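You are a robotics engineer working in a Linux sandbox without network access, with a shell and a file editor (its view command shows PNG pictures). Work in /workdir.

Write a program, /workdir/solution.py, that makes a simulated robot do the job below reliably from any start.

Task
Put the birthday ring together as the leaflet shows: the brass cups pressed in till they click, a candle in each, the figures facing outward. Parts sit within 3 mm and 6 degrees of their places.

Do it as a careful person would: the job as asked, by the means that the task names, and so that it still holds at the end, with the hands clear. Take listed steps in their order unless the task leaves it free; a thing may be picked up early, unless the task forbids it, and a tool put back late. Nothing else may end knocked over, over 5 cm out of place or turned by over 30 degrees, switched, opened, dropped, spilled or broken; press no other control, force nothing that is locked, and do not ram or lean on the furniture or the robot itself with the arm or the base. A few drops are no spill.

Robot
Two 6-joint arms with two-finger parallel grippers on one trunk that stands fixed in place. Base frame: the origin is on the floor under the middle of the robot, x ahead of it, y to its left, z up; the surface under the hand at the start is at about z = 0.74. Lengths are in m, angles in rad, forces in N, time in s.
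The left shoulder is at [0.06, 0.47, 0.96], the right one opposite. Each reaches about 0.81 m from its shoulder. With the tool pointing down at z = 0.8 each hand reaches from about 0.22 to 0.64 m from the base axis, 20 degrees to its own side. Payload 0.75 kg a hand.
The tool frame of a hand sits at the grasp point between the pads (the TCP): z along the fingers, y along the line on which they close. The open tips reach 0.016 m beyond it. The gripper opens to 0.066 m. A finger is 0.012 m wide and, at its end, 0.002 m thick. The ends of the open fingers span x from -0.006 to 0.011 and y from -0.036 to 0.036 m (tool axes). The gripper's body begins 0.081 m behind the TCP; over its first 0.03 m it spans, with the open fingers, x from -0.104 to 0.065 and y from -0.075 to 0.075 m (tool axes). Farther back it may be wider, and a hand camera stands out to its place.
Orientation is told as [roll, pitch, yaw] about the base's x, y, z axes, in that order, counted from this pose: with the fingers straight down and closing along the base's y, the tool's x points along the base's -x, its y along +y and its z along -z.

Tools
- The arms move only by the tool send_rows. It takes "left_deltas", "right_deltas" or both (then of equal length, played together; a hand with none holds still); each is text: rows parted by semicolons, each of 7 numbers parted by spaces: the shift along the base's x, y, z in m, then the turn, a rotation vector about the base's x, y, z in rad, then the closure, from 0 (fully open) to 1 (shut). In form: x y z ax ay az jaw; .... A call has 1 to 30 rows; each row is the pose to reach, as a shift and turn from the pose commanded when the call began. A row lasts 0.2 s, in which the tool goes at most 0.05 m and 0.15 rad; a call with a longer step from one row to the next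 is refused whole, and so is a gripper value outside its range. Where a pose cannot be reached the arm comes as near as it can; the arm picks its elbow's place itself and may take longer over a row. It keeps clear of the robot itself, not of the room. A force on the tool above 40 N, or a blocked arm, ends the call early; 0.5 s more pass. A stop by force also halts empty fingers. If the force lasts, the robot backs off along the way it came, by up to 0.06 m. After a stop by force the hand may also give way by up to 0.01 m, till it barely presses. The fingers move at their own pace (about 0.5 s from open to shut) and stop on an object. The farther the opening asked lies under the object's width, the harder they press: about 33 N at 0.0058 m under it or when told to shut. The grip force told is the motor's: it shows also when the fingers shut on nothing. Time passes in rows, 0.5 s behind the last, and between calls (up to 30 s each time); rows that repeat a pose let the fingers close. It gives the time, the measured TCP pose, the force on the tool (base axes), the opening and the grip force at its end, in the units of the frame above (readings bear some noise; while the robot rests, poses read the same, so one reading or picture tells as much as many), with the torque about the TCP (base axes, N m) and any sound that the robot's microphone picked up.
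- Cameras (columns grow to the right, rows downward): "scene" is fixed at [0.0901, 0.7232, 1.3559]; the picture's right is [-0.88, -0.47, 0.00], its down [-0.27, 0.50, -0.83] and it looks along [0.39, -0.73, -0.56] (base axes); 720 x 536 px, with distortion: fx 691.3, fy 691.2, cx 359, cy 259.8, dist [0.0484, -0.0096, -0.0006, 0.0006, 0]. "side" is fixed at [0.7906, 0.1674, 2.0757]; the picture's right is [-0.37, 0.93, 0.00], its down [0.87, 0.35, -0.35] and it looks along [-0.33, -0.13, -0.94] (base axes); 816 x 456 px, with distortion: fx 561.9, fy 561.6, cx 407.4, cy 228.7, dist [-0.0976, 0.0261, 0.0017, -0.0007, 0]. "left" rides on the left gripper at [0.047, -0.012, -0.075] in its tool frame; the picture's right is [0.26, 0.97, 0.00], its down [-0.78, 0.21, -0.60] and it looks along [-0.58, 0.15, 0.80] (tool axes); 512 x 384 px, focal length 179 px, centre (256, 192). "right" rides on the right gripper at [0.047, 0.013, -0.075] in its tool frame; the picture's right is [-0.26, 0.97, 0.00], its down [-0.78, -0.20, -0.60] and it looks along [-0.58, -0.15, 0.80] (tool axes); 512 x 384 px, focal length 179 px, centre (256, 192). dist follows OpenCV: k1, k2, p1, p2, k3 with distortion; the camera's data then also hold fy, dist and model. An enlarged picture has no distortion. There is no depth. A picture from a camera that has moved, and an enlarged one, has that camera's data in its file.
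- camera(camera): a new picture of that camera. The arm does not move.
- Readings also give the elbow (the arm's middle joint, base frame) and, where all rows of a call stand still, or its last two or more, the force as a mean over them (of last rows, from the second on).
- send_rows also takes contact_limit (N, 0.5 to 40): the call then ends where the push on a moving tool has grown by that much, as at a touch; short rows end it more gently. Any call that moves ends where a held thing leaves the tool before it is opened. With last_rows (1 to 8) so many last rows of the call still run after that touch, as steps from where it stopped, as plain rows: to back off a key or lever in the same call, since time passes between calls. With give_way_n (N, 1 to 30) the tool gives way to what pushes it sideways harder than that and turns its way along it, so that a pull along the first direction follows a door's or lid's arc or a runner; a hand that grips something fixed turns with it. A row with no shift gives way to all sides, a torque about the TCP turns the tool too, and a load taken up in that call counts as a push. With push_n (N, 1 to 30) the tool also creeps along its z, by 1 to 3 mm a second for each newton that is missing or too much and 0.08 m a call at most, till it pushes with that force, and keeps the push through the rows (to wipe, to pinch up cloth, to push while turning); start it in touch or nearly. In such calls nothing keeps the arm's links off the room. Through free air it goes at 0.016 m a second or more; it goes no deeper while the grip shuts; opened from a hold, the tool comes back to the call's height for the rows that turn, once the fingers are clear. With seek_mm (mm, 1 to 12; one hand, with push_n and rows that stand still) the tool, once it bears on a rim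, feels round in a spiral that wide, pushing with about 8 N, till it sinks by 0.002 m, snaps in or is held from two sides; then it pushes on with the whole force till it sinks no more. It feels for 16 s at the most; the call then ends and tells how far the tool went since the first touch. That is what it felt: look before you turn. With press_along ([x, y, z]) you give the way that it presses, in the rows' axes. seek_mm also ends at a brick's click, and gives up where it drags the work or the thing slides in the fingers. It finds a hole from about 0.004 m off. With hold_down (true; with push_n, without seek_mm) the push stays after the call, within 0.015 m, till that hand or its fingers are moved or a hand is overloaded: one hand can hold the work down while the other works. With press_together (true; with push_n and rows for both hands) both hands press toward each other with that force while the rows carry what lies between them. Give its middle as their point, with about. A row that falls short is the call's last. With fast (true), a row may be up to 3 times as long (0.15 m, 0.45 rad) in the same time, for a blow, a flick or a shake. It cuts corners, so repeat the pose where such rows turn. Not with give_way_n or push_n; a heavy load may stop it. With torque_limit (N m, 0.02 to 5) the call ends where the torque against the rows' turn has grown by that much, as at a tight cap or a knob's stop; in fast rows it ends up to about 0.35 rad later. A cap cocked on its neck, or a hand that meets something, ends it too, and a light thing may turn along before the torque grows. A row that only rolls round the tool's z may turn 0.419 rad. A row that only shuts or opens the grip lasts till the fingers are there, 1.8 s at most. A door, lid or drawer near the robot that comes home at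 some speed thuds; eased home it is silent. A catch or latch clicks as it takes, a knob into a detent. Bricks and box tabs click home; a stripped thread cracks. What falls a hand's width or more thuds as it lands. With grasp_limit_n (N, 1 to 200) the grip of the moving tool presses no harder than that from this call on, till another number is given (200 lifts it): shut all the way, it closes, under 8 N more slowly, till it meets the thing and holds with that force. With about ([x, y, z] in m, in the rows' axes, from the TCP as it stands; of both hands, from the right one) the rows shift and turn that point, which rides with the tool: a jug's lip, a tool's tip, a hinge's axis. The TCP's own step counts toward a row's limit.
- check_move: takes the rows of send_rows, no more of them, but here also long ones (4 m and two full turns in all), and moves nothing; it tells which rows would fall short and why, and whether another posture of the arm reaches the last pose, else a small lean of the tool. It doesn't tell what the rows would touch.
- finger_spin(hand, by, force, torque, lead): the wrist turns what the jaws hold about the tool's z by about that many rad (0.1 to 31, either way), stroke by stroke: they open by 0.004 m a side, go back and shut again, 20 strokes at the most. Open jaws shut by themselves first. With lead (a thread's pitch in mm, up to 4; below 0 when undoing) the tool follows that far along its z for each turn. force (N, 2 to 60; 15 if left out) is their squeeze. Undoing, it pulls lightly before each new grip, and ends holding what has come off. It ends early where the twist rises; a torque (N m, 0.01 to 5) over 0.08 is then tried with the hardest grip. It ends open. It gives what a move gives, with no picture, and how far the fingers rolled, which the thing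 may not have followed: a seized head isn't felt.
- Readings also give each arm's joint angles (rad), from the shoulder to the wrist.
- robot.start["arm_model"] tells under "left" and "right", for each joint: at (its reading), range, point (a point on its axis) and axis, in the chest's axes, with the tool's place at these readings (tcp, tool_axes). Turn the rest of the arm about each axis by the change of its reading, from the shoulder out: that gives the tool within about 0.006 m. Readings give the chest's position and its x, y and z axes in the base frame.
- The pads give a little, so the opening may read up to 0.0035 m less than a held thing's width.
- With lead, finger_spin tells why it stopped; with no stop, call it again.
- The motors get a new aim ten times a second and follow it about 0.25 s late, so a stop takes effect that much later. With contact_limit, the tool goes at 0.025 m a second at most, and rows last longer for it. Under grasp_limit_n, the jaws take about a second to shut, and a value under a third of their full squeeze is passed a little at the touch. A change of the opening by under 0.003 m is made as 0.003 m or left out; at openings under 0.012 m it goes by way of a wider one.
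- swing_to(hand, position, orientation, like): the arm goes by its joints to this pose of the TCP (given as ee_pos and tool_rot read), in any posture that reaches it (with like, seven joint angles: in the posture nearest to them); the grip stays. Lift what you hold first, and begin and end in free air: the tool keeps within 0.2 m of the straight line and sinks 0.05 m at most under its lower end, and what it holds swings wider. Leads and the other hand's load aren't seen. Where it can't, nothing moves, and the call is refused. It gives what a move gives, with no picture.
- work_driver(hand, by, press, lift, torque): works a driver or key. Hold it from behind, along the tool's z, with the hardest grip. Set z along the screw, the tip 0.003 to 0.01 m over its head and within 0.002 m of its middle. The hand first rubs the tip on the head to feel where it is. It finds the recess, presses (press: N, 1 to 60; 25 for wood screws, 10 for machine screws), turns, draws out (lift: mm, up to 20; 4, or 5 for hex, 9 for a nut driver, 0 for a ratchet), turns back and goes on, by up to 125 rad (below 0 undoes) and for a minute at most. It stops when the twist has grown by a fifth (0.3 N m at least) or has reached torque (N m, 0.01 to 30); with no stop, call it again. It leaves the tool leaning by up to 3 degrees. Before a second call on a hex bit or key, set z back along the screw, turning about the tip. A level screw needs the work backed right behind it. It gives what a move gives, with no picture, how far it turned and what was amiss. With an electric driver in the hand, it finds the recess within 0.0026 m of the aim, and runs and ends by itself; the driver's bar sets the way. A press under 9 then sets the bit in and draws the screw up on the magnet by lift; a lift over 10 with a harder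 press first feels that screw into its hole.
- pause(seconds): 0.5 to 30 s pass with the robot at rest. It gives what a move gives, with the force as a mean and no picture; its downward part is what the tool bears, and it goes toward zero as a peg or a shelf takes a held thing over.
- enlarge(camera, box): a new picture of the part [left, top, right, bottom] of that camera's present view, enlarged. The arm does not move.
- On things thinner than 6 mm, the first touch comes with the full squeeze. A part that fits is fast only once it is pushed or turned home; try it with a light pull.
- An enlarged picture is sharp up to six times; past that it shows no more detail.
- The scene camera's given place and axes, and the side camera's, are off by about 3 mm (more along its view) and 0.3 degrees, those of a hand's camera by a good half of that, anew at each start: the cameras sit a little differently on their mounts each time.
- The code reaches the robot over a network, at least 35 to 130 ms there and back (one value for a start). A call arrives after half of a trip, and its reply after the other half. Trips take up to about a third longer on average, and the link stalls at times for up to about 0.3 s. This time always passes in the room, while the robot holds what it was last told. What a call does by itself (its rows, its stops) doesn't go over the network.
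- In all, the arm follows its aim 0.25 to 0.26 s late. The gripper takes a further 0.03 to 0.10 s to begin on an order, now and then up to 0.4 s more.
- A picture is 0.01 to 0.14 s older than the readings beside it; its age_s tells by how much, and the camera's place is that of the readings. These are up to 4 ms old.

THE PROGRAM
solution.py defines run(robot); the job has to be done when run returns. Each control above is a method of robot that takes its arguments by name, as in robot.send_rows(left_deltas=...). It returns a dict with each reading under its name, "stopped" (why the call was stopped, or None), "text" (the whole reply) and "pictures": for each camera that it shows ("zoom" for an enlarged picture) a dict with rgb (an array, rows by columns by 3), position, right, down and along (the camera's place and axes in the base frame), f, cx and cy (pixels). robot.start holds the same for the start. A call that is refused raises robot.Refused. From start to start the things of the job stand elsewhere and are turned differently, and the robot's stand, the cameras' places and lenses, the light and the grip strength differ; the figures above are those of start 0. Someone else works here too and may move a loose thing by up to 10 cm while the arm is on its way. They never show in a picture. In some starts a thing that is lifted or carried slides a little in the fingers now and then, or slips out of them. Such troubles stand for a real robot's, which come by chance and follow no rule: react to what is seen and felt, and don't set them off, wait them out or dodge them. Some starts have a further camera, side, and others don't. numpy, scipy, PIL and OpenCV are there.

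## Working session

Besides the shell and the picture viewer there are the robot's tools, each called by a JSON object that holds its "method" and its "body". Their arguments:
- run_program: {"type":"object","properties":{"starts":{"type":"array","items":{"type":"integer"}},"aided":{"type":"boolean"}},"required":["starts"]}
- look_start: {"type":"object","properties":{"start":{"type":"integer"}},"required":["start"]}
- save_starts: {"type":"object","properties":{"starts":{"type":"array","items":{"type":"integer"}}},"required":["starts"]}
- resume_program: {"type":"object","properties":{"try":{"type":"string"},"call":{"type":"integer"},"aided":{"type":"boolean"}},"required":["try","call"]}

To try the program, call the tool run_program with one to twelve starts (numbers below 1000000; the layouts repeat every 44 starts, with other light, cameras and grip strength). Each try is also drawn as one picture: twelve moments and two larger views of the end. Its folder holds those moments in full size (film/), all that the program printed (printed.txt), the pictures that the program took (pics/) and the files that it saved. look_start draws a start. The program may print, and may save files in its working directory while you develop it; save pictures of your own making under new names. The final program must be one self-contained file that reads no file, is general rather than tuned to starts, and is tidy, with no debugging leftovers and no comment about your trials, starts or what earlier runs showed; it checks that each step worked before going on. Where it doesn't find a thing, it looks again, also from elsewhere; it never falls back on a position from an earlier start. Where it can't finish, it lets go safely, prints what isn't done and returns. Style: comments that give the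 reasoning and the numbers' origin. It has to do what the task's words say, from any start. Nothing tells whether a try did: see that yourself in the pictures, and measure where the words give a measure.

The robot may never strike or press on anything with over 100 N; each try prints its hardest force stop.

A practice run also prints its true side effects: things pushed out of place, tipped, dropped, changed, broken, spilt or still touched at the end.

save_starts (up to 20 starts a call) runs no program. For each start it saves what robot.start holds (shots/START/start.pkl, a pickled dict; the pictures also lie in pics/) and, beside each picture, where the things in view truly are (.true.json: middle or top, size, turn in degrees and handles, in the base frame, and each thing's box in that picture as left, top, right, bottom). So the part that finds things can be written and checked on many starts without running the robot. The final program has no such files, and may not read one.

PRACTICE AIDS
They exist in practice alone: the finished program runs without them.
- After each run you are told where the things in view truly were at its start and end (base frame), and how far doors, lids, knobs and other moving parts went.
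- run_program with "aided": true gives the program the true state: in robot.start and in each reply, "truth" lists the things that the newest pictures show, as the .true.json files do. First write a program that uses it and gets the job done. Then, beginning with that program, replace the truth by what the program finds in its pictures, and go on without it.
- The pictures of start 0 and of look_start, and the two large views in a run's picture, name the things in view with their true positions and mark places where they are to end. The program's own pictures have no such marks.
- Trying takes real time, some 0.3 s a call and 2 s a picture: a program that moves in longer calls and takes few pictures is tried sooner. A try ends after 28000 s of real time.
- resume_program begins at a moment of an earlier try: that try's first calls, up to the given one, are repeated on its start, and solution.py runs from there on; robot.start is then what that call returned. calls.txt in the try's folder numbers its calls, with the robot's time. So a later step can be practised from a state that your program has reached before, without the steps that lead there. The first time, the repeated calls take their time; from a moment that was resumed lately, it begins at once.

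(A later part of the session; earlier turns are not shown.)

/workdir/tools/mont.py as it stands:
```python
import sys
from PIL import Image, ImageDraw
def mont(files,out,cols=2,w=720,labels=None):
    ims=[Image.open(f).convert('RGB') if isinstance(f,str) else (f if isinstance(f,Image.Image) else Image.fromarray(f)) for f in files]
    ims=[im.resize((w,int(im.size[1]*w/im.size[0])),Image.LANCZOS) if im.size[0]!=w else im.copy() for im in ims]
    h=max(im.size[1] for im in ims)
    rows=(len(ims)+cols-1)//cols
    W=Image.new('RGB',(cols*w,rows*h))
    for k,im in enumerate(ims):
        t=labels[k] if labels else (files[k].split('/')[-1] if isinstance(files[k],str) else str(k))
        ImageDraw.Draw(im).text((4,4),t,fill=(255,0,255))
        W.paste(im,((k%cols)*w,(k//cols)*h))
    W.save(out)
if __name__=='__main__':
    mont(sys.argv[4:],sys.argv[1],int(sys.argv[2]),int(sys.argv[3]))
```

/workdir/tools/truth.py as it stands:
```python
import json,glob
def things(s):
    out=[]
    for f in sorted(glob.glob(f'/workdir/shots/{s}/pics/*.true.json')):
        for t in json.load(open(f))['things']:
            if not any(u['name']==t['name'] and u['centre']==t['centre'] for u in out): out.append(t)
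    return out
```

```bash
cd /workdir
cat > tools/kin.py <<'E'
import numpy as np
from scipy.spatial.transform import Rotation as Rot
UP,OFF,FORE,HAND=0.30585,0.19595,0.300,0.1997
DOWN=np.diag([-1.,1,-1])
def rz(a): c,s=np.cos(a),np.sin(a); return np.array([[c,-s,0],[s,c,0],[0,0,1]])
def ry(a): c,s=np.cos(a),np.sin(a); return np.array([[c,0,s],[0,1,0],[-s,0,c]])
def rx(a): c,s=np.cos(a),np.sin(a); return np.array([[1,0,0],[0,c,-s],[0,s,c]])
def pose(R,p): T=np.eye(4); T[:3,:3]=R; T[:3,3]=p; return T
def sgn(h): return 1 if h=='right' else -1
def sh(h): return np.array([0.06,-0.47*sgn(h),0.96])
def fk(h,q,full=False):
    s=sgn(h); A=rz(s*q[0]); o=sh(h)
    e=o+A@ry(q[1]+OFF)@[0,0,UP]; B=A@ry(q[1]+q[2]); w=e+B@[0,0,FORE]
    C=B@rz(s*q[3]); D=C@ry(q[4]); R=D@rz(s*q[5]); p=w+R[:,2]*HAND
    if full:
        ax=[s*A[:,2],A[:,1],A[:,1],s*B[:,2],C[:,1],s*R[:,2]]; pt=[o,o,e,w,w,w]
        return pose(R,p),np.array([np.r_[np.cross(a,p-x),a] for a,x in zip(ax,pt)]).T
    return pose(R,p)
def ik(h,T):
    s=sgn(h); w=T[:3,3]-T[:3,2]*HAND-sh(h); q1=np.arctan2(w[1],w[0]); r=np.hypot(w[0],w[1]); d=np.hypot(r,w[2])
    c=(d*d-UP*UP-FORE*FORE)/(2*UP*FORE)
    if abs(c)>1: return None
    b=np.arccos(c); a=np.arctan2(r,w[2])-np.arctan2(FORE*np.sin(b),UP+FORE*np.cos(b))
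    q2=a-OFF; q3=a+b-q2
    M=(rz(q1)@ry(a+b)).T@T[:3,:3]
    q5=np.arccos(np.clip(M[2,2],-1,1)); q4=np.arctan2(M[1,2],M[0,2]); q6=np.arctan2(M[2,1],-M[2,0])
    return np.array([s*q1,q2,q3,s*q4,q5,s*q6])
def read(r,h): return pose(Rot.from_euler('xyz',r[h+'_tool_rot']).as_matrix()@DOWN,r[h+'_ee_pos'])
def joints(r,h): return np.array(r[h+'_joint angles'])[[0,1,3,4,5,6]]
def row(T0,T,jaw): return " ".join(f"{v:.6f}" for v in np.r_[T[:3,3]-T0[:3,3],Rot.from_matrix(T[:3,:3]@T0[:3,:3].T).as_rotvec(),jaw])
class Arm:
    def __init__(s,robot,h): s.r=robot; s.h=h; s.cmd=read(robot.start,h); s.jaw=0; s.log=[]
    def send(s,Ts,**k):
        r=s.r.send_rows(**{s.h+'_deltas':"; ".join(row(s.cmd,T,s.jaw) for T in Ts)},**k); s.cmd=Ts[-1]; s.last=r
        s.log.append(dict(cmd=[ik(s.h,T) for T in Ts],r={a:b for a,b in r.items() if a not in('pictures',)})); return r
    def goto(s,T,step=0.04,**k):
        v=Rot.from_matrix(T[:3,:3]@s.cmd[:3,:3].T).as_rotvec(); d=T[:3,3]-s.cmd[:3,3]
        n=int(max(np.linalg.norm(d)/step,np.linalg.norm(v)/0.14))+1
        Ts=[pose(Rot.from_rotvec(v*i/n).as_matrix()@s.cmd[:3,:3],s.cmd[:3,3]+d*i/n) for i in range(1,n+1)]
        for i in range(0,n,30): r=s.send(Ts[i:i+30],**k)
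        return r
def down(x,y,z,yaw=0,pitch=0,roll=0): return pose(rz(yaw)@ry(pitch)@rx(roll)@DOWN,[x,y,z])
E
cat > solution.py <<'E'
import sys,pickle; sys.path.insert(0,'/workdir/tools')
from kin import *
def run(robot):
    out={}
    for t in robot.start['truth'][:0]: pass
    for h,P in (('right',[(0.35,-0.13,0.9),(0.5,-0.15,0.92)]),('left',[(0.35,0.2,0.88)])):
        A=Arm(robot,h)
        for p in P:
            A.goto(down(*p)); q0=ik(h,A.cmd)
            for j in range(6):
                for d in [0.01,0.02,0.03,0.04,0.05,0.03,0.01,0,-0.01,-0.02,-0.03,-0.04,-0.05,-0.03,0]:
                    q=q0.copy(); q[j]+=d; A.send([fk(h,q)])
        out[h]=A.log
        A.goto(down(0.3,-0.35*sgn(h),1.05))
    pickle.dump(out,open('log.pkl','wb'))
    for cam in('scene','side'):
        for t in robot.start['truth']:
            p=robot.start['pictures'][cam]; d=np.array(t['centre'])-p['position']; z=d@p['along']; u=p['cx']+p['f']*(d@p['right'])/z; v=p['cy']+p['f']*(d@p['down'])/z
            w=60 if 'quarter' not in t['name'] else max(60,0.085*p['f']/z)
            try: robot.enlarge(camera=cam,box=[int(u-w),int(v-w*.7),int(u+w),int(v+w*.7)])
            except robot.Refused as e: print(e)
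E
```

```text
(no output)
```

{"method": "run_program", "body": {"starts": [0], "aided": true}}

```text
start 0: the program ran to its end; ended at 231 s after 307 calls; force stops 0; side effects: none; picture: runs/006_start0/film.png
truly, at the start (base frame, m): ring quarter middle [0.537, 0.026, 0.749], turned -174.0 degrees; ring quarter middle [0.508, 0.255, 0.749], turned -63.0 degrees; ring quarter middle [0.338, -0.029, 0.749], turned 105.0 degrees; ring quarter middle [0.32, 0.249, 0.749], turned 37.0 degrees; birthday candle middle [0.562, -0.109, 0.785], turned 180.0 degrees; birthday candle middle [0.562, -0.148, 0.785], turned 180.0 degrees; birthday candle middle [0.562, -0.187, 0.785], turned 180.0 degrees; birthday candle middle [0.562, -0.226, 0.785], turned 180.0 degrees; birthday candle middle [0.562, -0.265, 0.785], turned 180.0 degrees; heart figure middle [0.348, -0.146, 0.764], turned 26.0 degrees; flower figure middle [0.517, -0.357, 0.768], turned 3.0 degrees; five figure middle [0.476, -0.051, 0.771], turned -64.0 degrees; brass candle cup middle [0.44, 0.129, 0.752], turned 69.0 degrees; brass candle cup middle [0.364, 0.139, 0.752], turned -6.0 degrees; brass candle cup middle [0.271, -0.258, 0.752], turned 144.0 degrees; brass candle cup middle [0.371, -0.336, 0.752], turned -170.0 degrees
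truly, at the end (base frame, m): ring quarter middle [0.537, 0.026, 0.749], turned -174.0 degrees; ring quarter middle [0.508, 0.255, 0.749], turned -63.0 degrees; ring quarter middle [0.338, -0.029, 0.749], turned 105.0 degrees; ring quarter middle [0.32, 0.249, 0.749], turned 37.0 degrees; birthday candle middle [0.562, -0.109, 0.785], turned 180.0 degrees; birthday candle middle [0.562, -0.148, 0.785], turned 180.0 degrees; birthday candle middle [0.562, -0.187, 0.785], turned 180.0 degrees; birthday candle middle [0.562, -0.226, 0.785], turned 180.0 degrees; birthday candle middle [0.562, -0.265, 0.785], turned 180.0 degrees; heart figure middle [0.348, -0.146, 0.764], turned 26.0 degrees; flower figure middle [0.517, -0.357, 0.768], turned 3.0 degrees; five figure middle [0.476, -0.051, 0.771], turned -64.0 degrees; brass candle cup middle [0.44, 0.129, 0.752], turned 69.0 degrees; brass candle cup middle [0.364, 0.139, 0.752], turned -6.0 degrees; brass candle cup middle [0.271, -0.258, 0.752], turned 144.0 degrees; brass candle cup middle [0.371, -0.336, 0.752], turned -170.0 degrees
```

View /tmp/a.png

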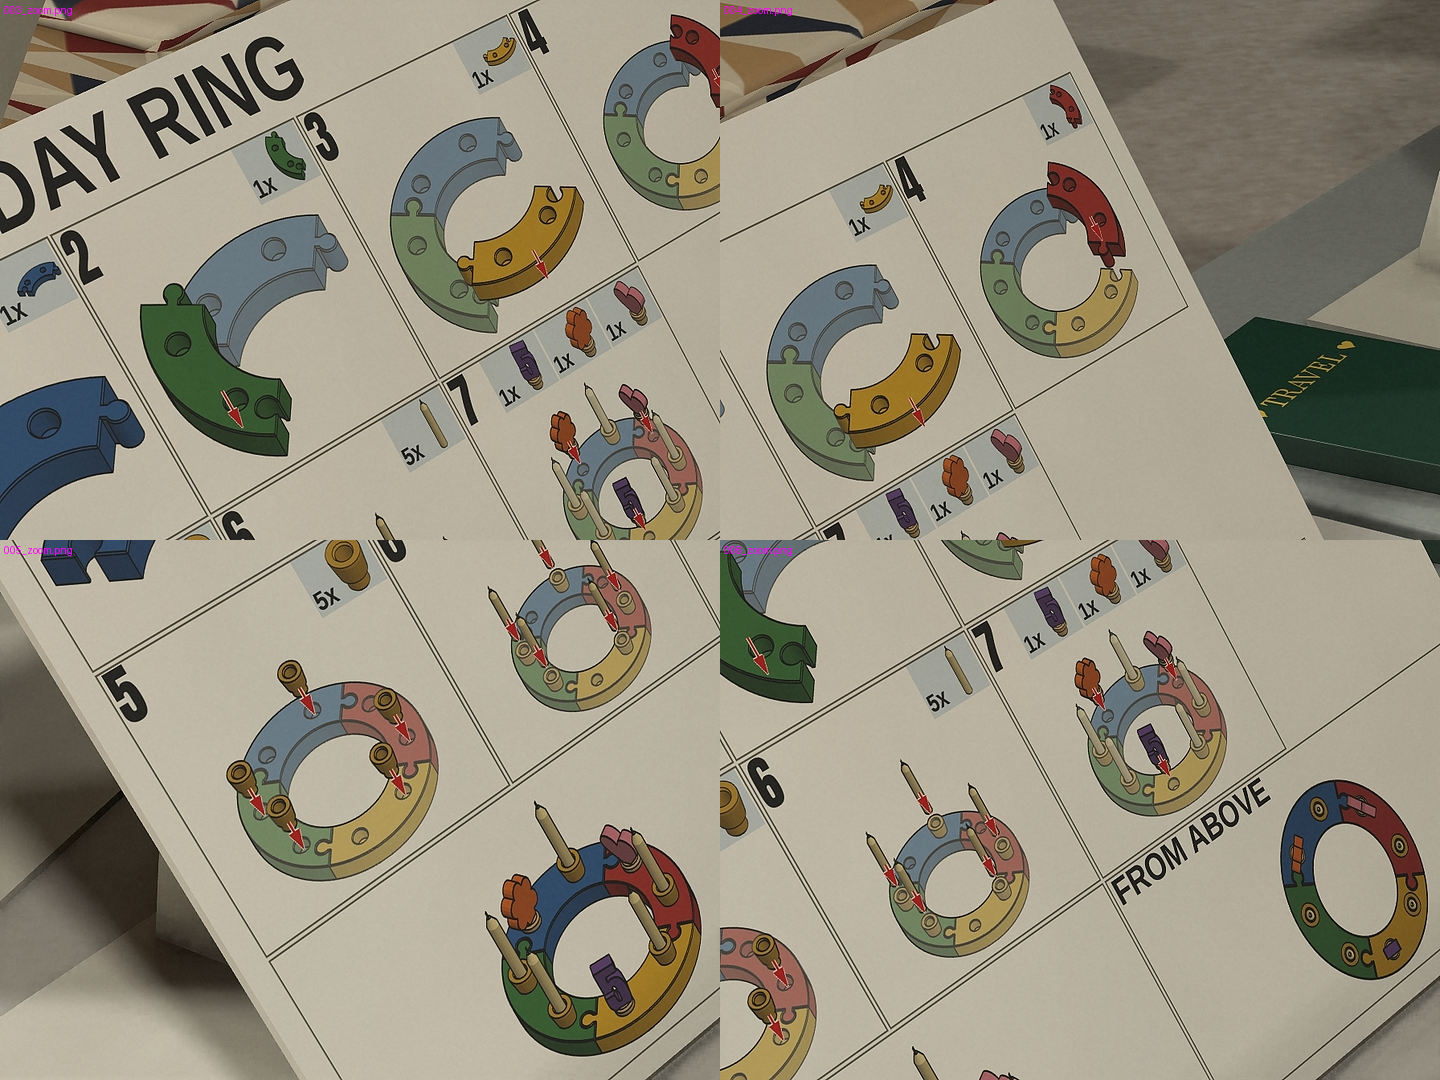

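```bash
cd /workdir; P=runs/006_start0/pics; F=($(ls $P/*zoom.png)); echo ${F[0]} ${#F[@]}; python3 tools/mont.py /tmp/a.png 3 600 ${F[1]} ${F[3]} ${F[4]} ${F[9]} ${F[10]} ${F[11]} ${F[13]} ${F[17]} ${F[19]}
```

```text
runs/006_start0/pics/309_zoom.png 32
```

View /tmp/a.png

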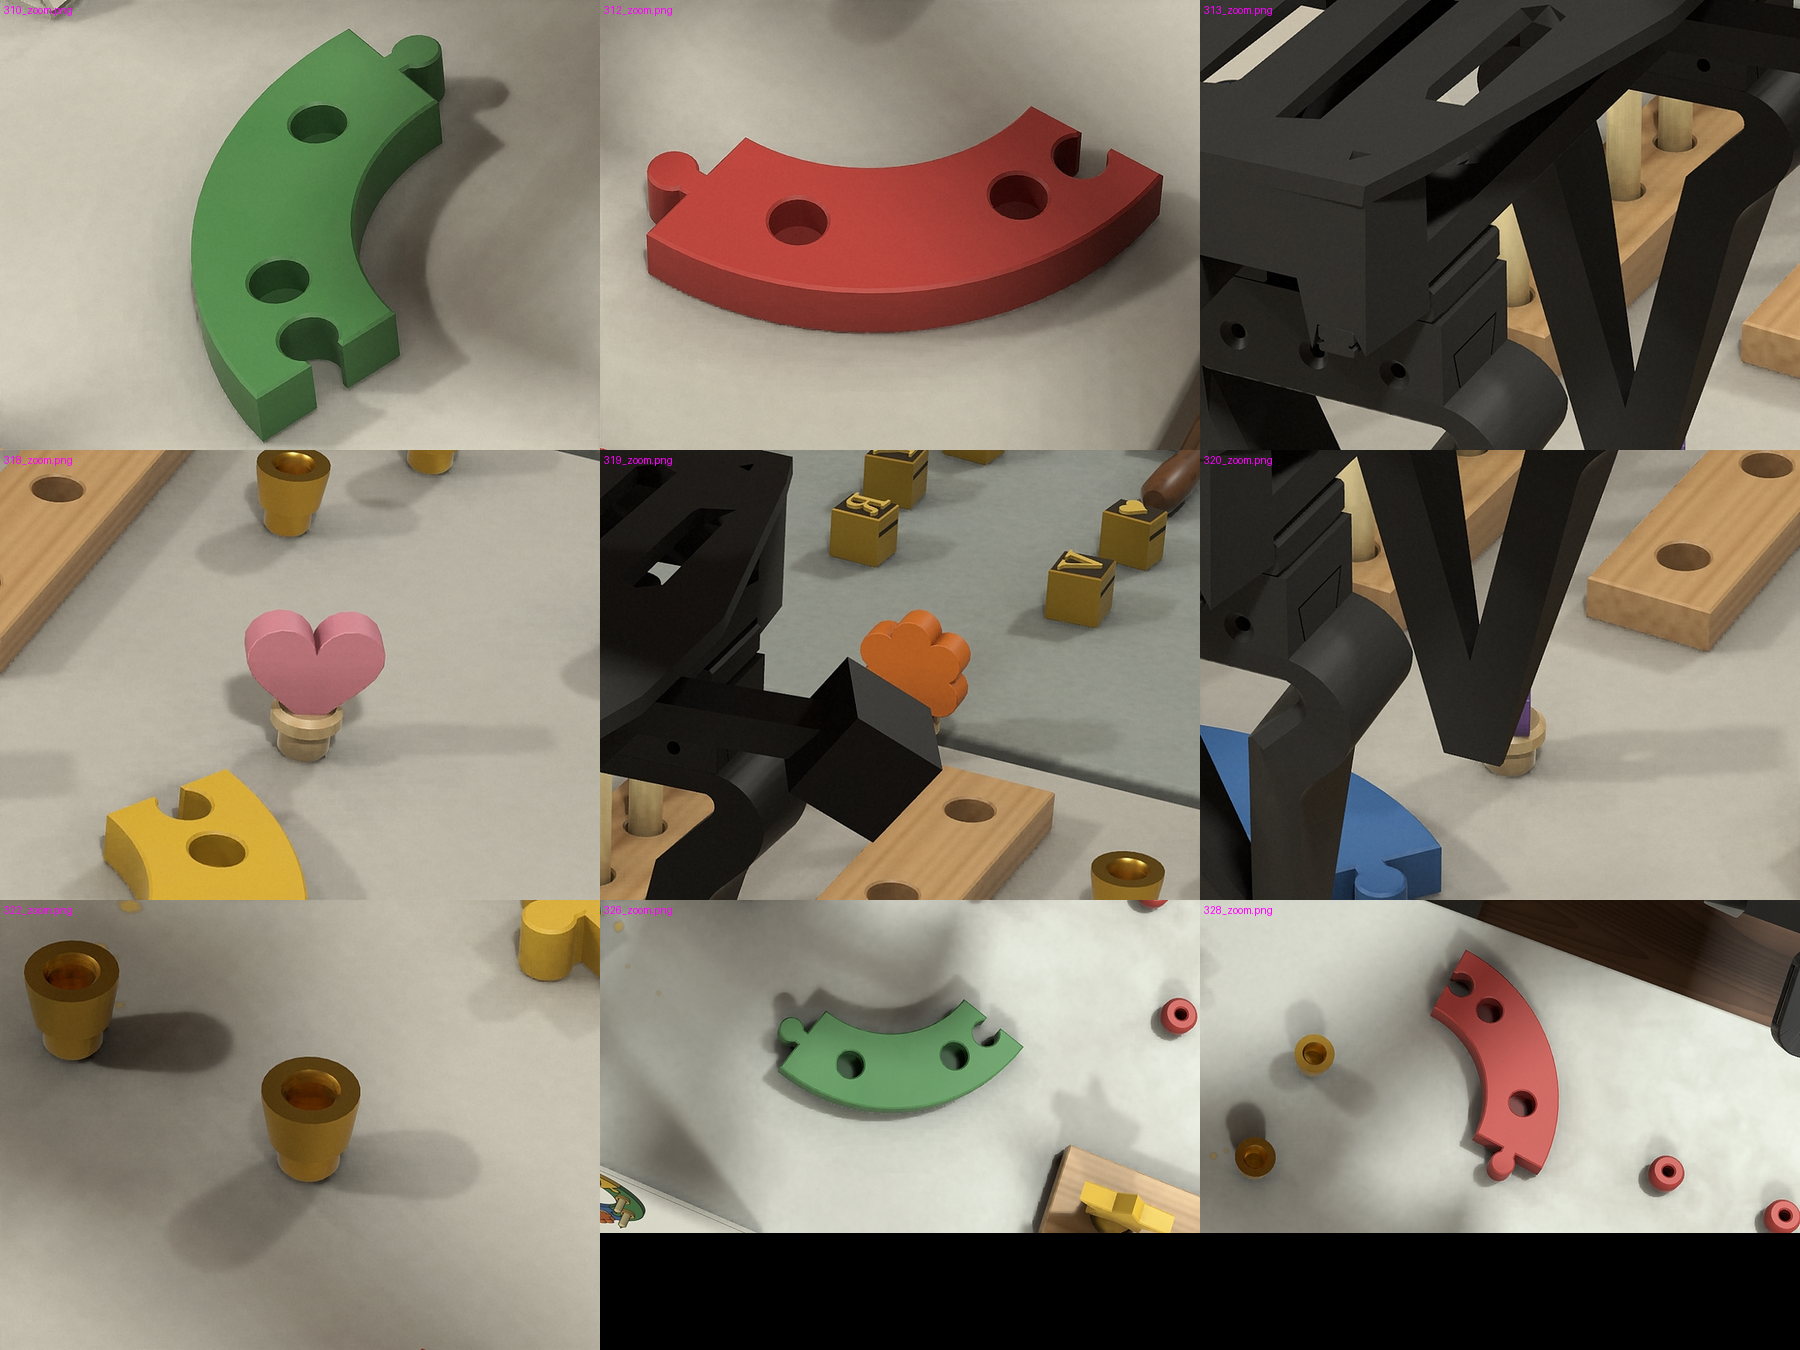

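```bash
cd /workdir; cat >> tools/kin.py <<'E'
import json,cv2
def loadpic(f):
    p=json.load(open(f.replace('.png','.json')))
    for k in('position','right','down','along'): p[k]=np.array(p[k])
    p['rgb']=cv2.imread(f)[:,:,::-1].copy(); return p
def proj(p,X):
    d=np.asarray(X)-p['position']; z=d@p['along']
    return np.stack([p['cx']+p['f']*(d@p['right'])/z,p['cy']+p.get('fy',p['f'])*(d@p['down'])/z],-1)
def rect(p,o,ex,ey,w,h,res):
    u,v=np.meshgrid(np.arange(-w/2,w/2,res),np.arange(h/2,-h/2,-res))
    uv=proj(p,np.array(o)+u[...,None]*np.array(ex)+v[...,None]*np.array(ey)).astype(np.float32)
    return cv2.remap(p['rgb'],uv[...,0]-0.5,uv[...,1]-0.5,cv2.INTER_CUBIC)
def grid(im,w,h,res,step=0.01):
    im=im.copy()
    for x in np.arange(-int(w/2/step),int(w/2/step)+1):
        u=int(round((x*step+w/2)/res)); im[::3,u:u+1]=(0,0,0) if x else (255,255,255)
        cv2.putText(im,str(int(round(x*step*1000))),(u+2,12),0,0.4,(0,0,255),1)
    for y in np.arange(-int(h/2/step),int(h/2/step)+1):
        v=int(round((h/2-y*step)/res)); im[v:v+1,::3]=(0,0,0) if y else (255,255,255)
        cv2.putText(im,str(int(round(y*step*1000))),(2,v-2),0,0.4,(0,0,255),1)
    return im
E
python3 - <<'E'
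import sys; sys.path.insert(0,'tools')
from kin import *
out=[]
for f,c,a in(('312',(0.32,0.249),37),('310',(0.508,0.255),-63)):
    p=loadpic(f'runs/006_start0/pics/{f}_zoom.png'); R=rz(np.radians(a))
    out.append(grid(rect(p,(*c,0.758),R[:,0],R[:,1],0.18,0.08,1e-4),0.18,0.08,1e-4))
cv2.imwrite('/tmp/a.png',np.vstack(out)[:,:,::-1])
E
```

```text
(no output)
```

View /tmp/a.png

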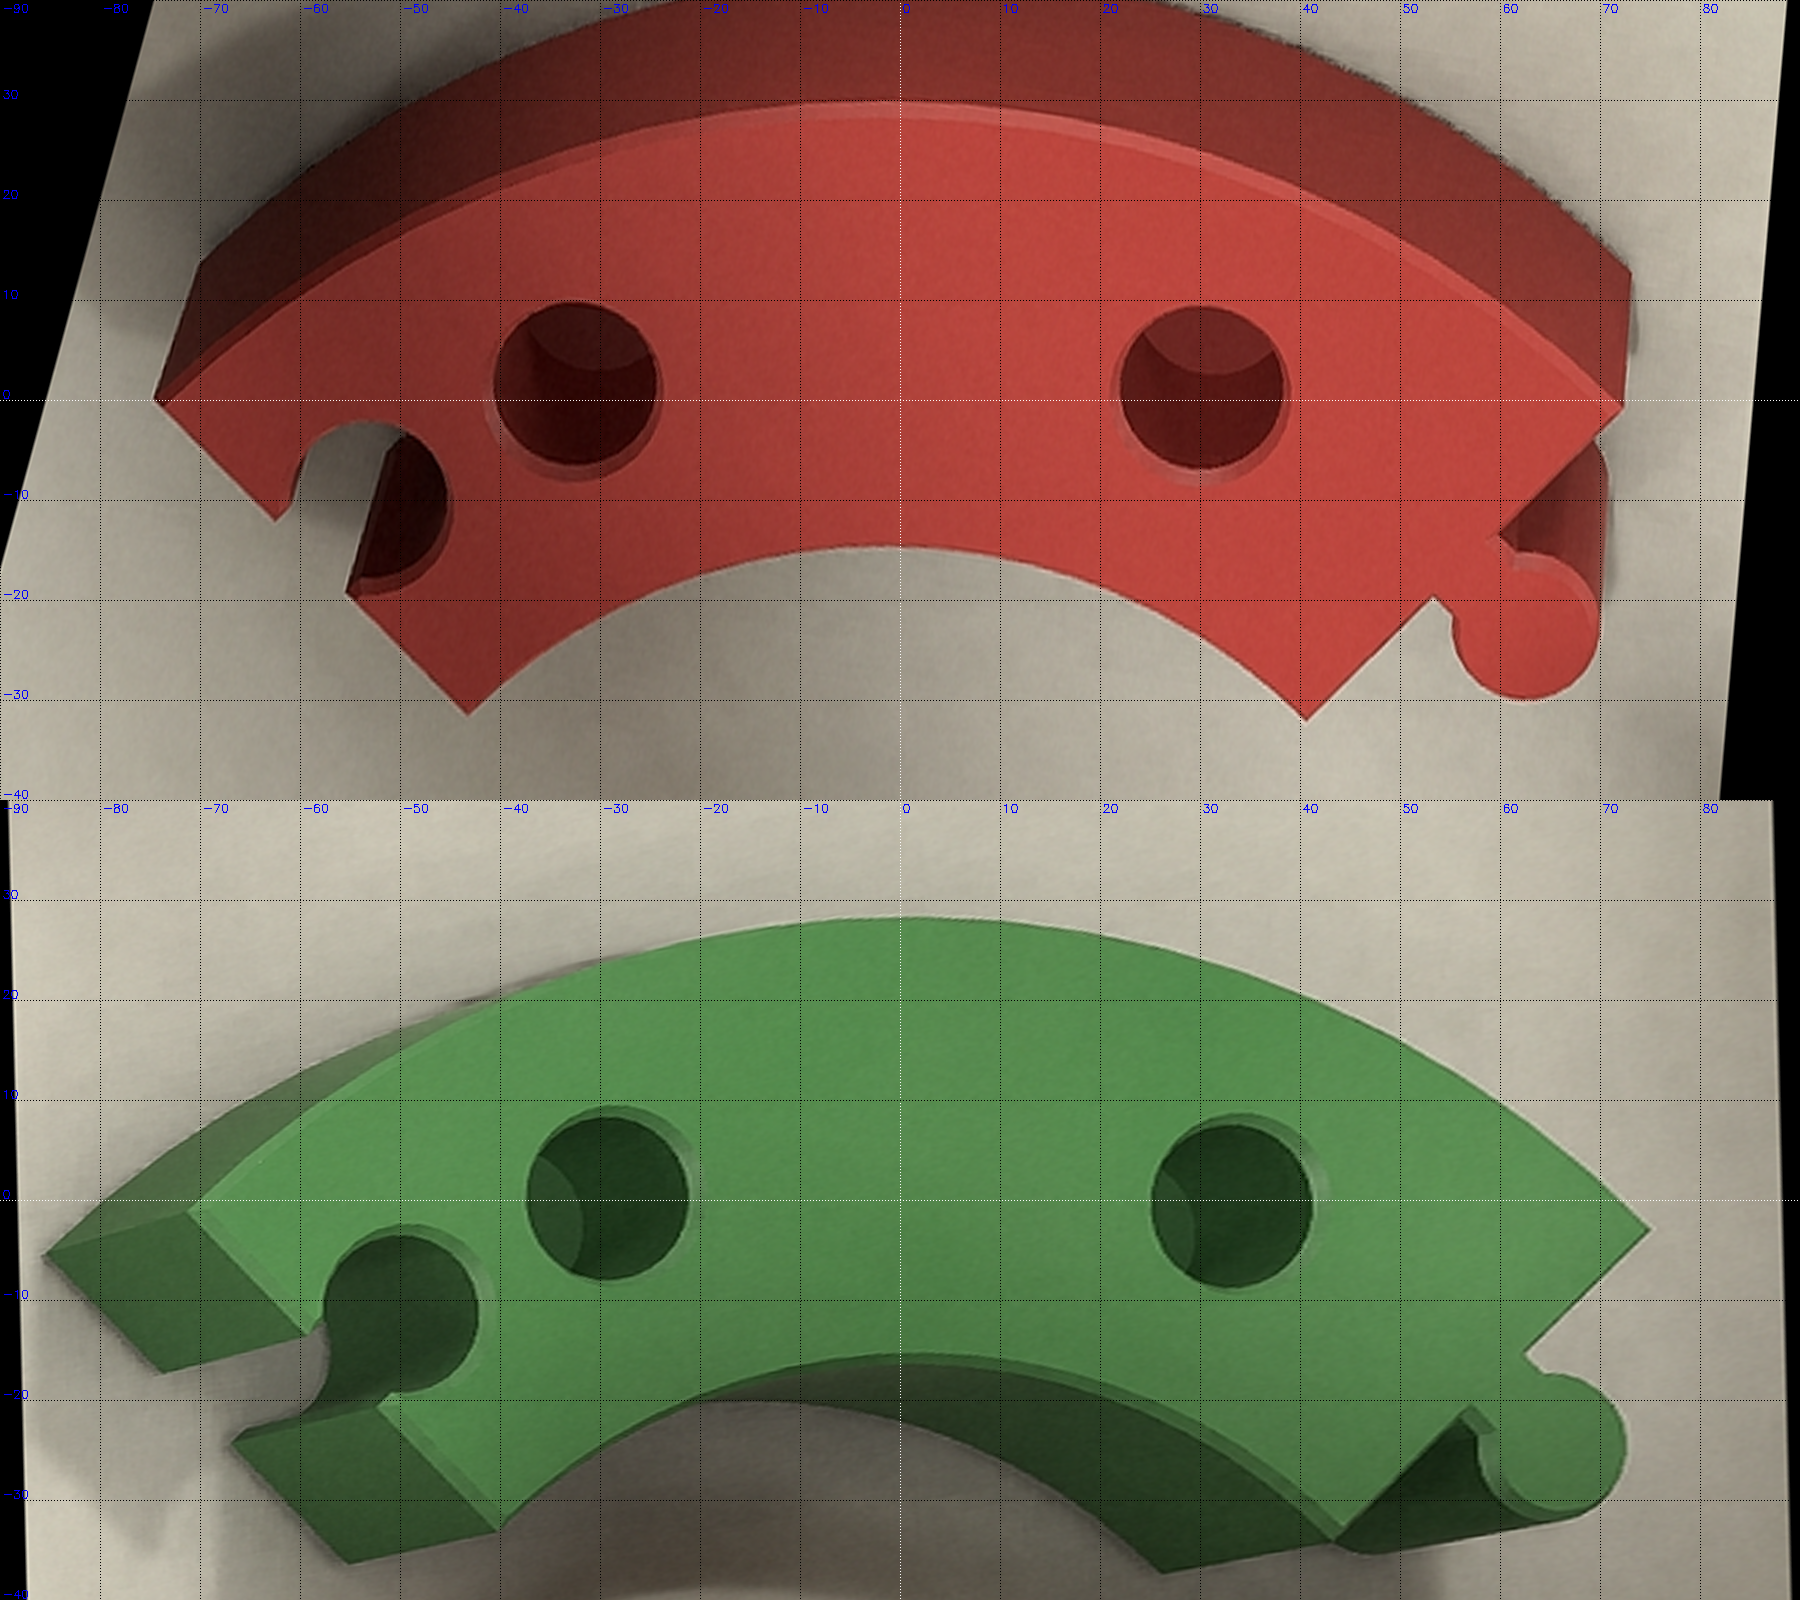

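```bash
cd /workdir; cat >> tools/kin.py <<'E'
def projd(p,X):
    d=np.asarray(X)-p['position']; z=d@p['along']; x=(d@p['right'])/z; y=(d@p['down'])/z
    if 'dist' in p:
        k1,k2,p1,p2,k3=p['dist']; r=x*x+y*y; s=1+k1*r+k2*r*r
        x,y=x*s+2*p1*x*y+p2*(r+2*x*x),y*s+p1*(r+2*y*y)+2*p2*x*y
    return np.stack([p['cx']+p['f']*x,p['cy']+p.get('fy',p['f'])*y],-1)
def top(p,res=0.002,z=0.745):
    y,x=np.meshgrid(np.arange(0.6,-0.6,-res),np.arange(0.9,0.1,-res))
    uv=projd(p,np.stack([x,y,x*0+z],-1)).astype(np.float32)
    return cv2.remap(p['rgb'],uv[...,0],uv[...,1],cv2.INTER_LINEAR)
E
python3 - <<'E'
import sys; sys.path.insert(0,'tools')
from kin import *
from mont import mont
S=[1,5,8,13,18,21,24,36,39,41,42,43]
mont([top(loadpic(f'shots/{s}/pics/000_side.png')) for s in S],'/tmp/a.png',3,600,[str(s) for s in S])
E
```

```text
(no output)
```

View /tmp/a.png

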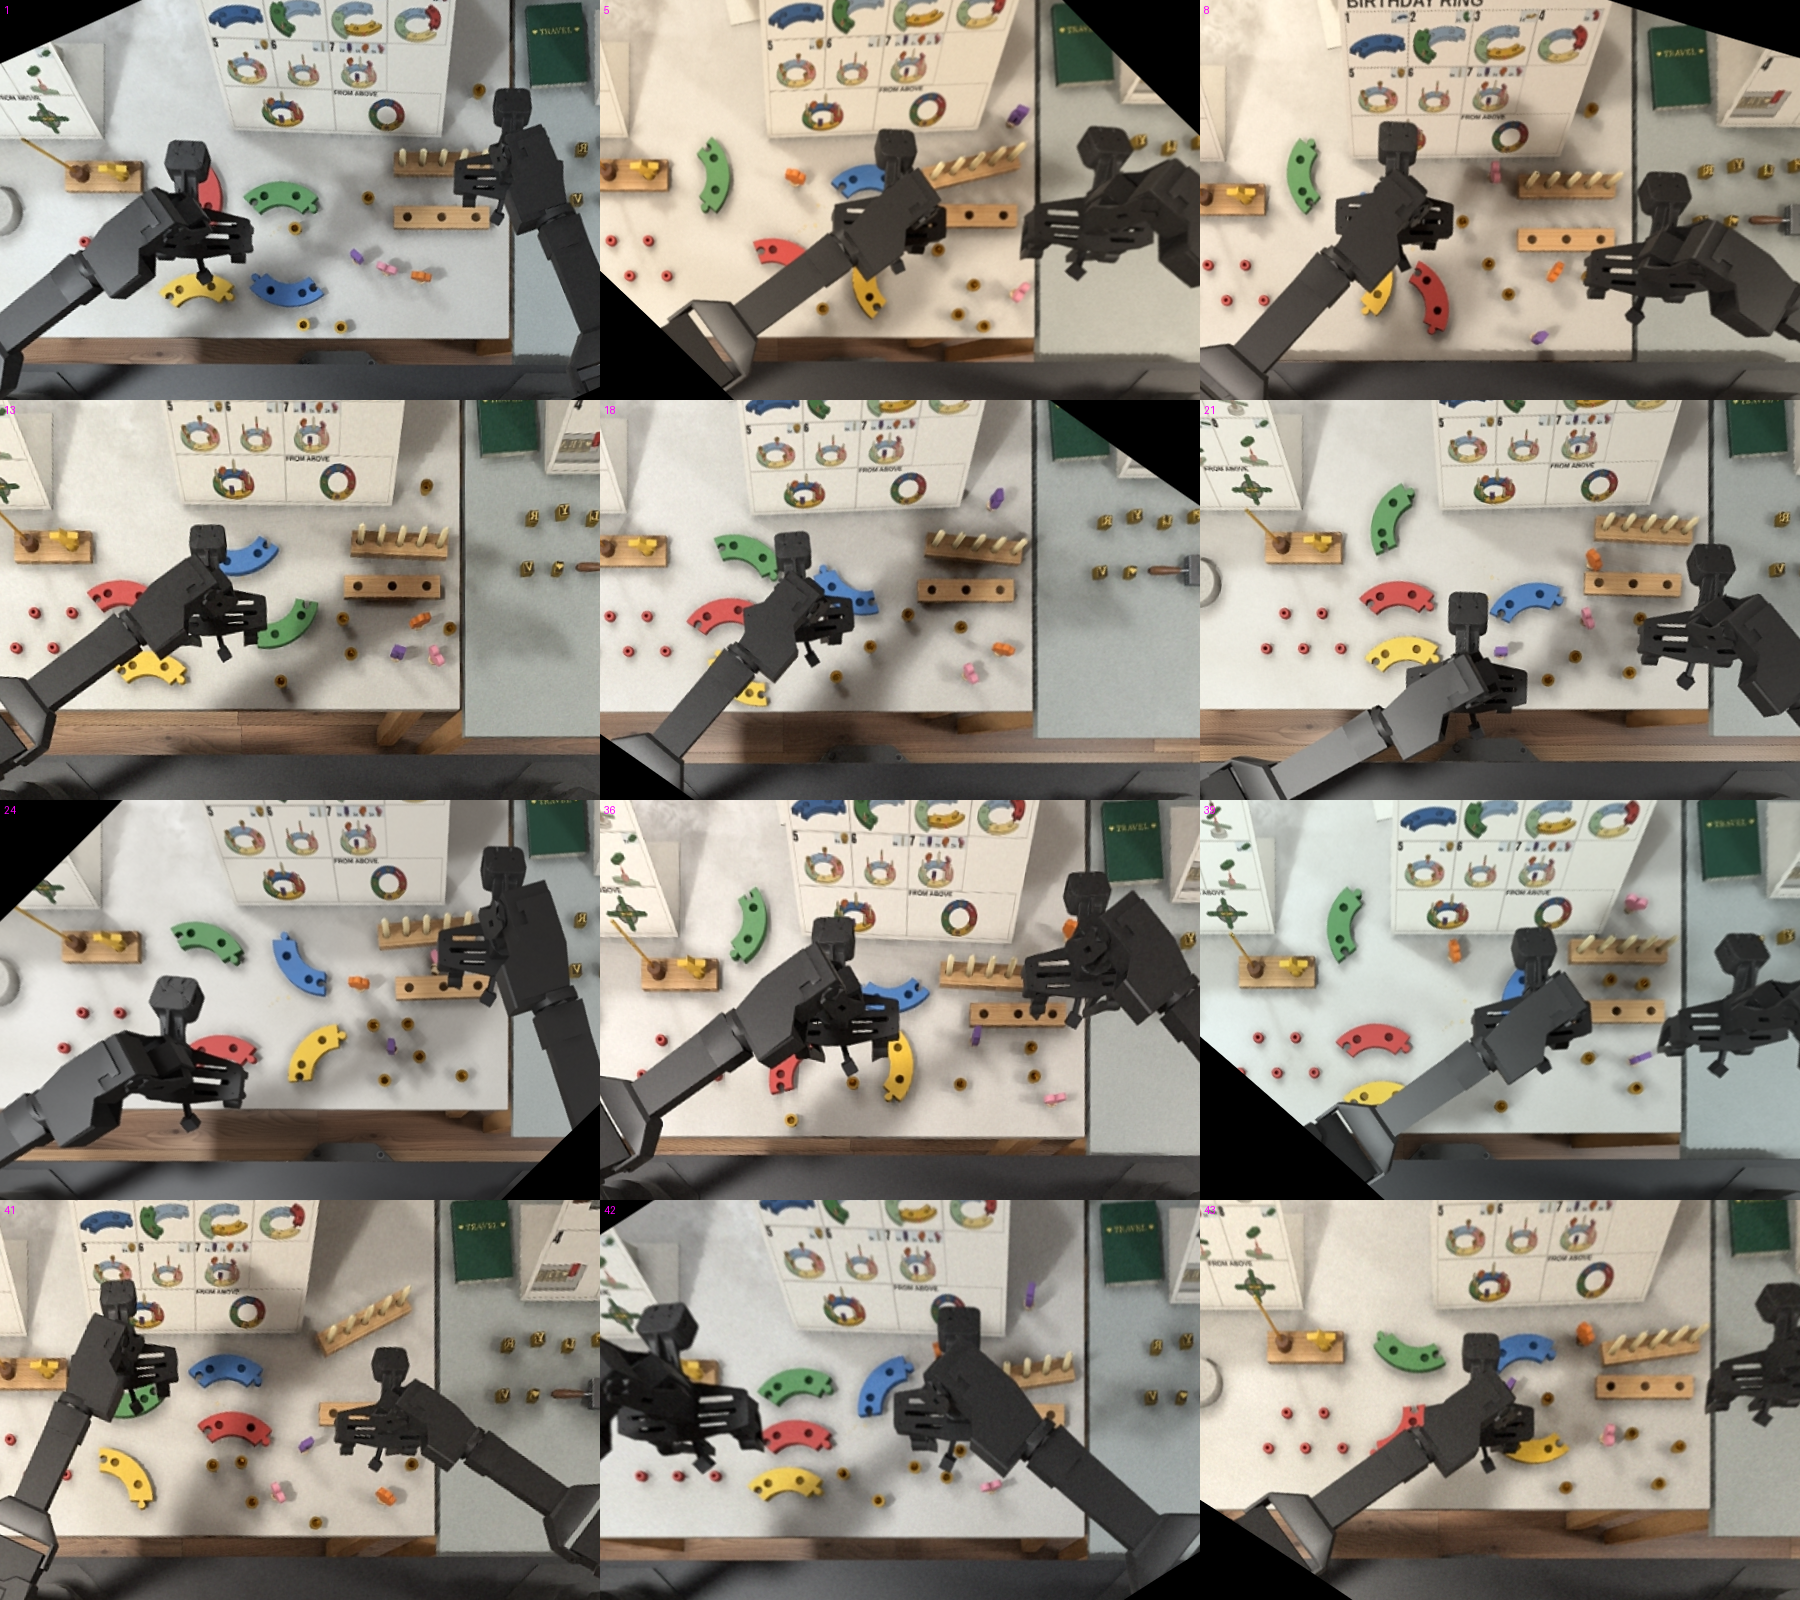

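```bash
cd /workdir; cat > solution.py <<'E'
import sys,pickle; sys.path.insert(0,'/workdir/tools')
from kin import *
def run(robot):
    rng=np.random.default_rng(1)
    out={'truth':robot.start['truth']}; 
    arms={h:Arm(robot,h) for h in('left','right')}
    for h in arms: arms[h].goto(down(0.3,-0.42*sgn(h),1.08))
    Q=[np.array(t['centre']) for t in robot.start['truth'] if 'quarter' in t['name']]
    for h,A in arms.items():
        A.goto(down(0.35,-0.13*sgn(h),0.95)); q0=ik(h,A.cmd); A.log=[]
        if h=='right':
            for d in list(range(0,80,2))+list(range(80,0,-2))+list(range(0,80,2)):
                A.send([fk(h,q0+d*1e-3*np.array([1,1,-1,1,1,1]))])
            out['ramp']=A.log; A.log=[]
        pics=[]
        while len(pics)<72:
            p=np.array([rng.uniform(0.22,0.47),-sgn(h)*rng.uniform(-0.12,0.3),rng.uniform(0.88,1.0)])
            T=down(*p,rng.uniform(-2.2,2.2)+0.6*sgn(h),rng.normal(0,0.2),rng.normal(0,0.2)); q=ik(h,T)
            if q is None or q[1]>1.15 or q[2]<0.2 or abs(q[5])>2.9 or q[4]>2.1 or q[4]<0.4: continue
            c=T[:3,3]+T[:3,:3]@[0.047,0,-0.075]; a=T[:3,:3]@[-0.58,0,0.8]
            cs=[(x-c)@a/np.linalg.norm(x-c) for x in Q]
            if sorted(cs)[-2]<0.75: continue
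            qa=ik(h,A.cmd); n=int(np.abs(q-qa).max()/0.06)+1
            Ts=[fk(h,qa+(q-qa)*i/n) for i in range(1,n+1)]
            if min(T[2,3] for T in Ts)<0.875: continue
            for i in range(0,n,30): A.send(Ts[i:i+30],fast=True)
            r=A.send([A.cmd])
            pics.append(dict(q=joints(r,h),qc=q,T=read(r,h),pic=robot.camera(camera=h)['pictures'][h]))
            d=np.array([0.04,0.05,0.04,0.04,0.04,0.04])*rng.choice([-1,1],6)*(0.5 if q[1]>1.1 else 1)
            r=A.send([fk(h,q+d/2),fk(h,q+d),fk(h,q+d),fk(h,q+d/2),fk(h,q)],fast=True)
            pics.append(dict(q=joints(r,h),qc=q,d=d,T=read(r,h),pic=robot.camera(camera=h)['pictures'][h]))
        out[h]=pics
        A.goto(pose(A.cmd[:3,:3],[A.cmd[0,3],A.cmd[1,3],1.0]))
        qa=ik(h,A.cmd); q=ik(h,down(0.3,-0.42*sgn(h),1.08)); n=int(np.abs(q-qa).max()/0.06)+1
        Ts=[fk(h,qa+(q-qa)*i/n) for i in range(1,n+1)]
        for i in range(0,n,30): A.send(Ts[i:i+30],fast=True)
    pickle.dump(out,open('log.pkl','wb'))
E
```

```text
(no output)
```

{"method": "run_program", "body": {"starts": [0,1], "aided": true}}

```text
start 0: the program ran to its end; ended at 606 s after 514 calls; force stops 15, the hardest at 40 N; side effects: none; picture: runs/007_start0/film.png
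truly, at the start (base frame, m): ring quarter middle [0.537, 0.026, 0.749], turned -174.0 degrees; ring quarter middle [0.508, 0.255, 0.749], turned -63.0 degrees; ring quarter middle [0.338, -0.029, 0.749], turned 105.0 degrees; ring quarter middle [0.32, 0.249, 0.749], turned 37.0 degrees; birthday candle middle [0.562, -0.109, 0.785], turned 180.0 degrees; birthday candle middle [0.562, -0.148, 0.785], turned 180.0 degrees; birthday candle middle [0.562, -0.187, 0.785], turned 180.0 degrees; birthday candle middle [0.562, -0.226, 0.785], turned 180.0 degrees; birthday candle middle [0.562, -0.265, 0.785], turned 180.0 degrees; heart figure middle [0.348, -0.146, 0.764], turned 26.0 degrees; flower figure middle [0.517, -0.357, 0.768], turned 3.0 degrees; five figure middle [0.476, -0.051, 0.771], turned -64.0 degrees; brass candle cup middle [0.44, 0.129, 0.752], turned 69.0 degrees; brass candle cup middle [0.364, 0.139, 0.752], turned -6.0 degrees; brass candle cup middle [0.271, -0.258, 0.752], turned 144.0 degrees; brass candle cup middle [0.371, -0.336, 0.752], turned -170.0 degrees
truly, at the end (base frame, m): ring quarter middle [0.538, 0.026, 0.749], turned -175.0 degrees; ring quarter middle [0.508, 0.255, 0.749], turned -63.0 degrees; ring quarter middle [0.343, -0.053, 0.749], turned 102.0 degrees; ring quarter middle [0.32, 0.249, 0.749], turned 37.0 degrees; birthday candle middle [0.562, -0.109, 0.785], turned 180.0 degrees; birthday candle middle [0.562, -0.148, 0.785], turned 180.0 degrees; birthday candle middle [0.562, -0.187, 0.785], turned 180.0 degrees; birthday candle middle [0.562, -0.226, 0.785], turned 180.0 degrees; birthday candle middle [0.562, -0.265, 0.785], turned 180.0 degrees; heart figure middle [0.379, -0.164, 0.75], turned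 100.0 degrees; flower figure middle [0.517, -0.357, 0.768], turned 3.0 degrees; five figure middle [0.476, -0.051, 0.771], turned -64.0 degrees; brass candle cup middle [0.44, 0.129, 0.752], turned 69.0 degrees; brass candle cup middle [0.364, 0.139, 0.752], turned -6.0 degrees; brass candle cup middle [0.271, -0.258, 0.752], turned 144.0 degrees; brass candle cup middle [0.371, -0.336, 0.752], turned -170.0 degrees

start 1: the program crashed; ended at 335 s after 202 calls; force stops 0; side effects: none; picture: runs/007_start1/film.png
truly, at the start (base frame, m): ring quarter middle [0.323, 0.025, 0.749], turned 86.0 degrees; ring quarter middle [0.508, 0.037, 0.749], turned -90.0 degrees; ring quarter middle [0.325, 0.204, 0.749], turned -84.0 degrees; ring quarter middle [0.52, 0.188, 0.749], turned -169.0 degrees; birthday candle middle [0.575, -0.204, 0.785], turned 180.0 degrees; birthday candle middle [0.575, -0.243, 0.785], turned 180.0 degrees; birthday candle middle [0.575, -0.282, 0.785], turned 180.0 degrees; birthday candle middle [0.575, -0.321, 0.785], turned 180.0 degrees; birthday candle middle [0.575, -0.36, 0.785], turned 180.0 degrees; heart figure middle [0.364, -0.174, 0.764], turned 70.0 degrees; flower figure middle [0.348, -0.241, 0.768], turned 80.0 degrees; five figure middle [0.386, -0.116, 0.771], turned 49.0 degrees; brass candle cup middle [0.255, -0.01, 0.752], turned 93.0 degrees; brass candle cup middle [0.505, -0.137, 0.752], turned -15.0 degrees; brass candle cup middle [0.444, 0.007, 0.752], turned -172.0 degrees; brass candle cup middle [0.717, -0.355, 0.752], turned 82.0 degrees
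truly, at the end (base frame, m): ring quarter middle [0.323, 0.025, 0.749], turned 86.0 degrees; ring quarter middle [0.508, 0.037, 0.749], turned -90.0 degrees; ring quarter middle [0.325, 0.204, 0.749], turned -84.0 degrees; ring quarter middle [0.52, 0.188, 0.749], turned -169.0 degrees; birthday candle middle [0.575, -0.204, 0.785], turned 180.0 degrees; birthday candle middle [0.575, -0.243, 0.785], turned 180.0 degrees; birthday candle middle [0.575, -0.282, 0.785], turned 180.0 degrees; birthday candle middle [0.575, -0.321, 0.785], turned 180.0 degrees; birthday candle middle [0.575, -0.36, 0.785], turned 180.0 degrees; heart figure middle [0.364, -0.174, 0.764], turned 70.0 degrees; flower figure middle [0.348, -0.241, 0.768], turned 80.0 degrees; five figure middle [0.386, -0.116, 0.771], turned 49.0 degrees; brass candle cup middle [0.255, -0.01, 0.752], turned 93.0 degrees; brass candle cup middle [0.505, -0.137, 0.752], turned -15.0 degrees; brass candle cup middle [0.444, 0.007, 0.752], turned -172.0 degrees; brass candle cup middle [0.717, -0.355, 0.752], turned 82.0 degrees
Traceback (most recent call last):
  File "solution.py", line 34, in run
    qa=ik(h,A.cmd); q=ik(h,down(0.3,-0.42*sgn(h),1.08)); n=int(np.abs(q-qa).max()/0.06)+1
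                                                                      ~^~~
TypeError: unsupported operand type(s) for -: 'float' and 'NoneType'
```

```bash
cd /workdir; ls runs; python3 - <<'E'
import sys,pickle,glob; sys.path.insert(0,'tools')
from kin import *
from mont import mont
ims=[]
im=np.full((900,1300,3),255,np.uint8)
for k,f in enumerate(sorted(glob.glob('runs/*/log.pkl'))[-2:]):
    L=pickle.load(open(f,'rb'))
    E=np.array([(joints(l['r'],'right')-l['cmd'][-1])*1000 for l in L['ramp']])
    for j in range(6):
        cv2.line(im,(0,75+150*j),(1300,75+150*j),(200,200,200))
        for m in(-10,10): cv2.line(im,(0,75+150*j+m*2),(1300,75+150*j+m*2),(235,235,235))
        cv2.polylines(im,[np.int32(np.c_[np.arange(len(E))*10+20,75+150*j-E[:,j]*2])],False,(255*k,0,255-255*k),1)
    ims+=[L[h][i]['pic']['rgb'] for h in('left','right') for i in(0,10,20)]
cv2.imwrite('/tmp/b.png',im)
mont(ims,'/tmp/a.png',3,512)
E
```

```text
004_start0
005_start0
006_start0
007_start0
007_start1Traceback (most recent call last):
  File "<stdin>", line 8, in <module>
KeyError: 'ramp'
```

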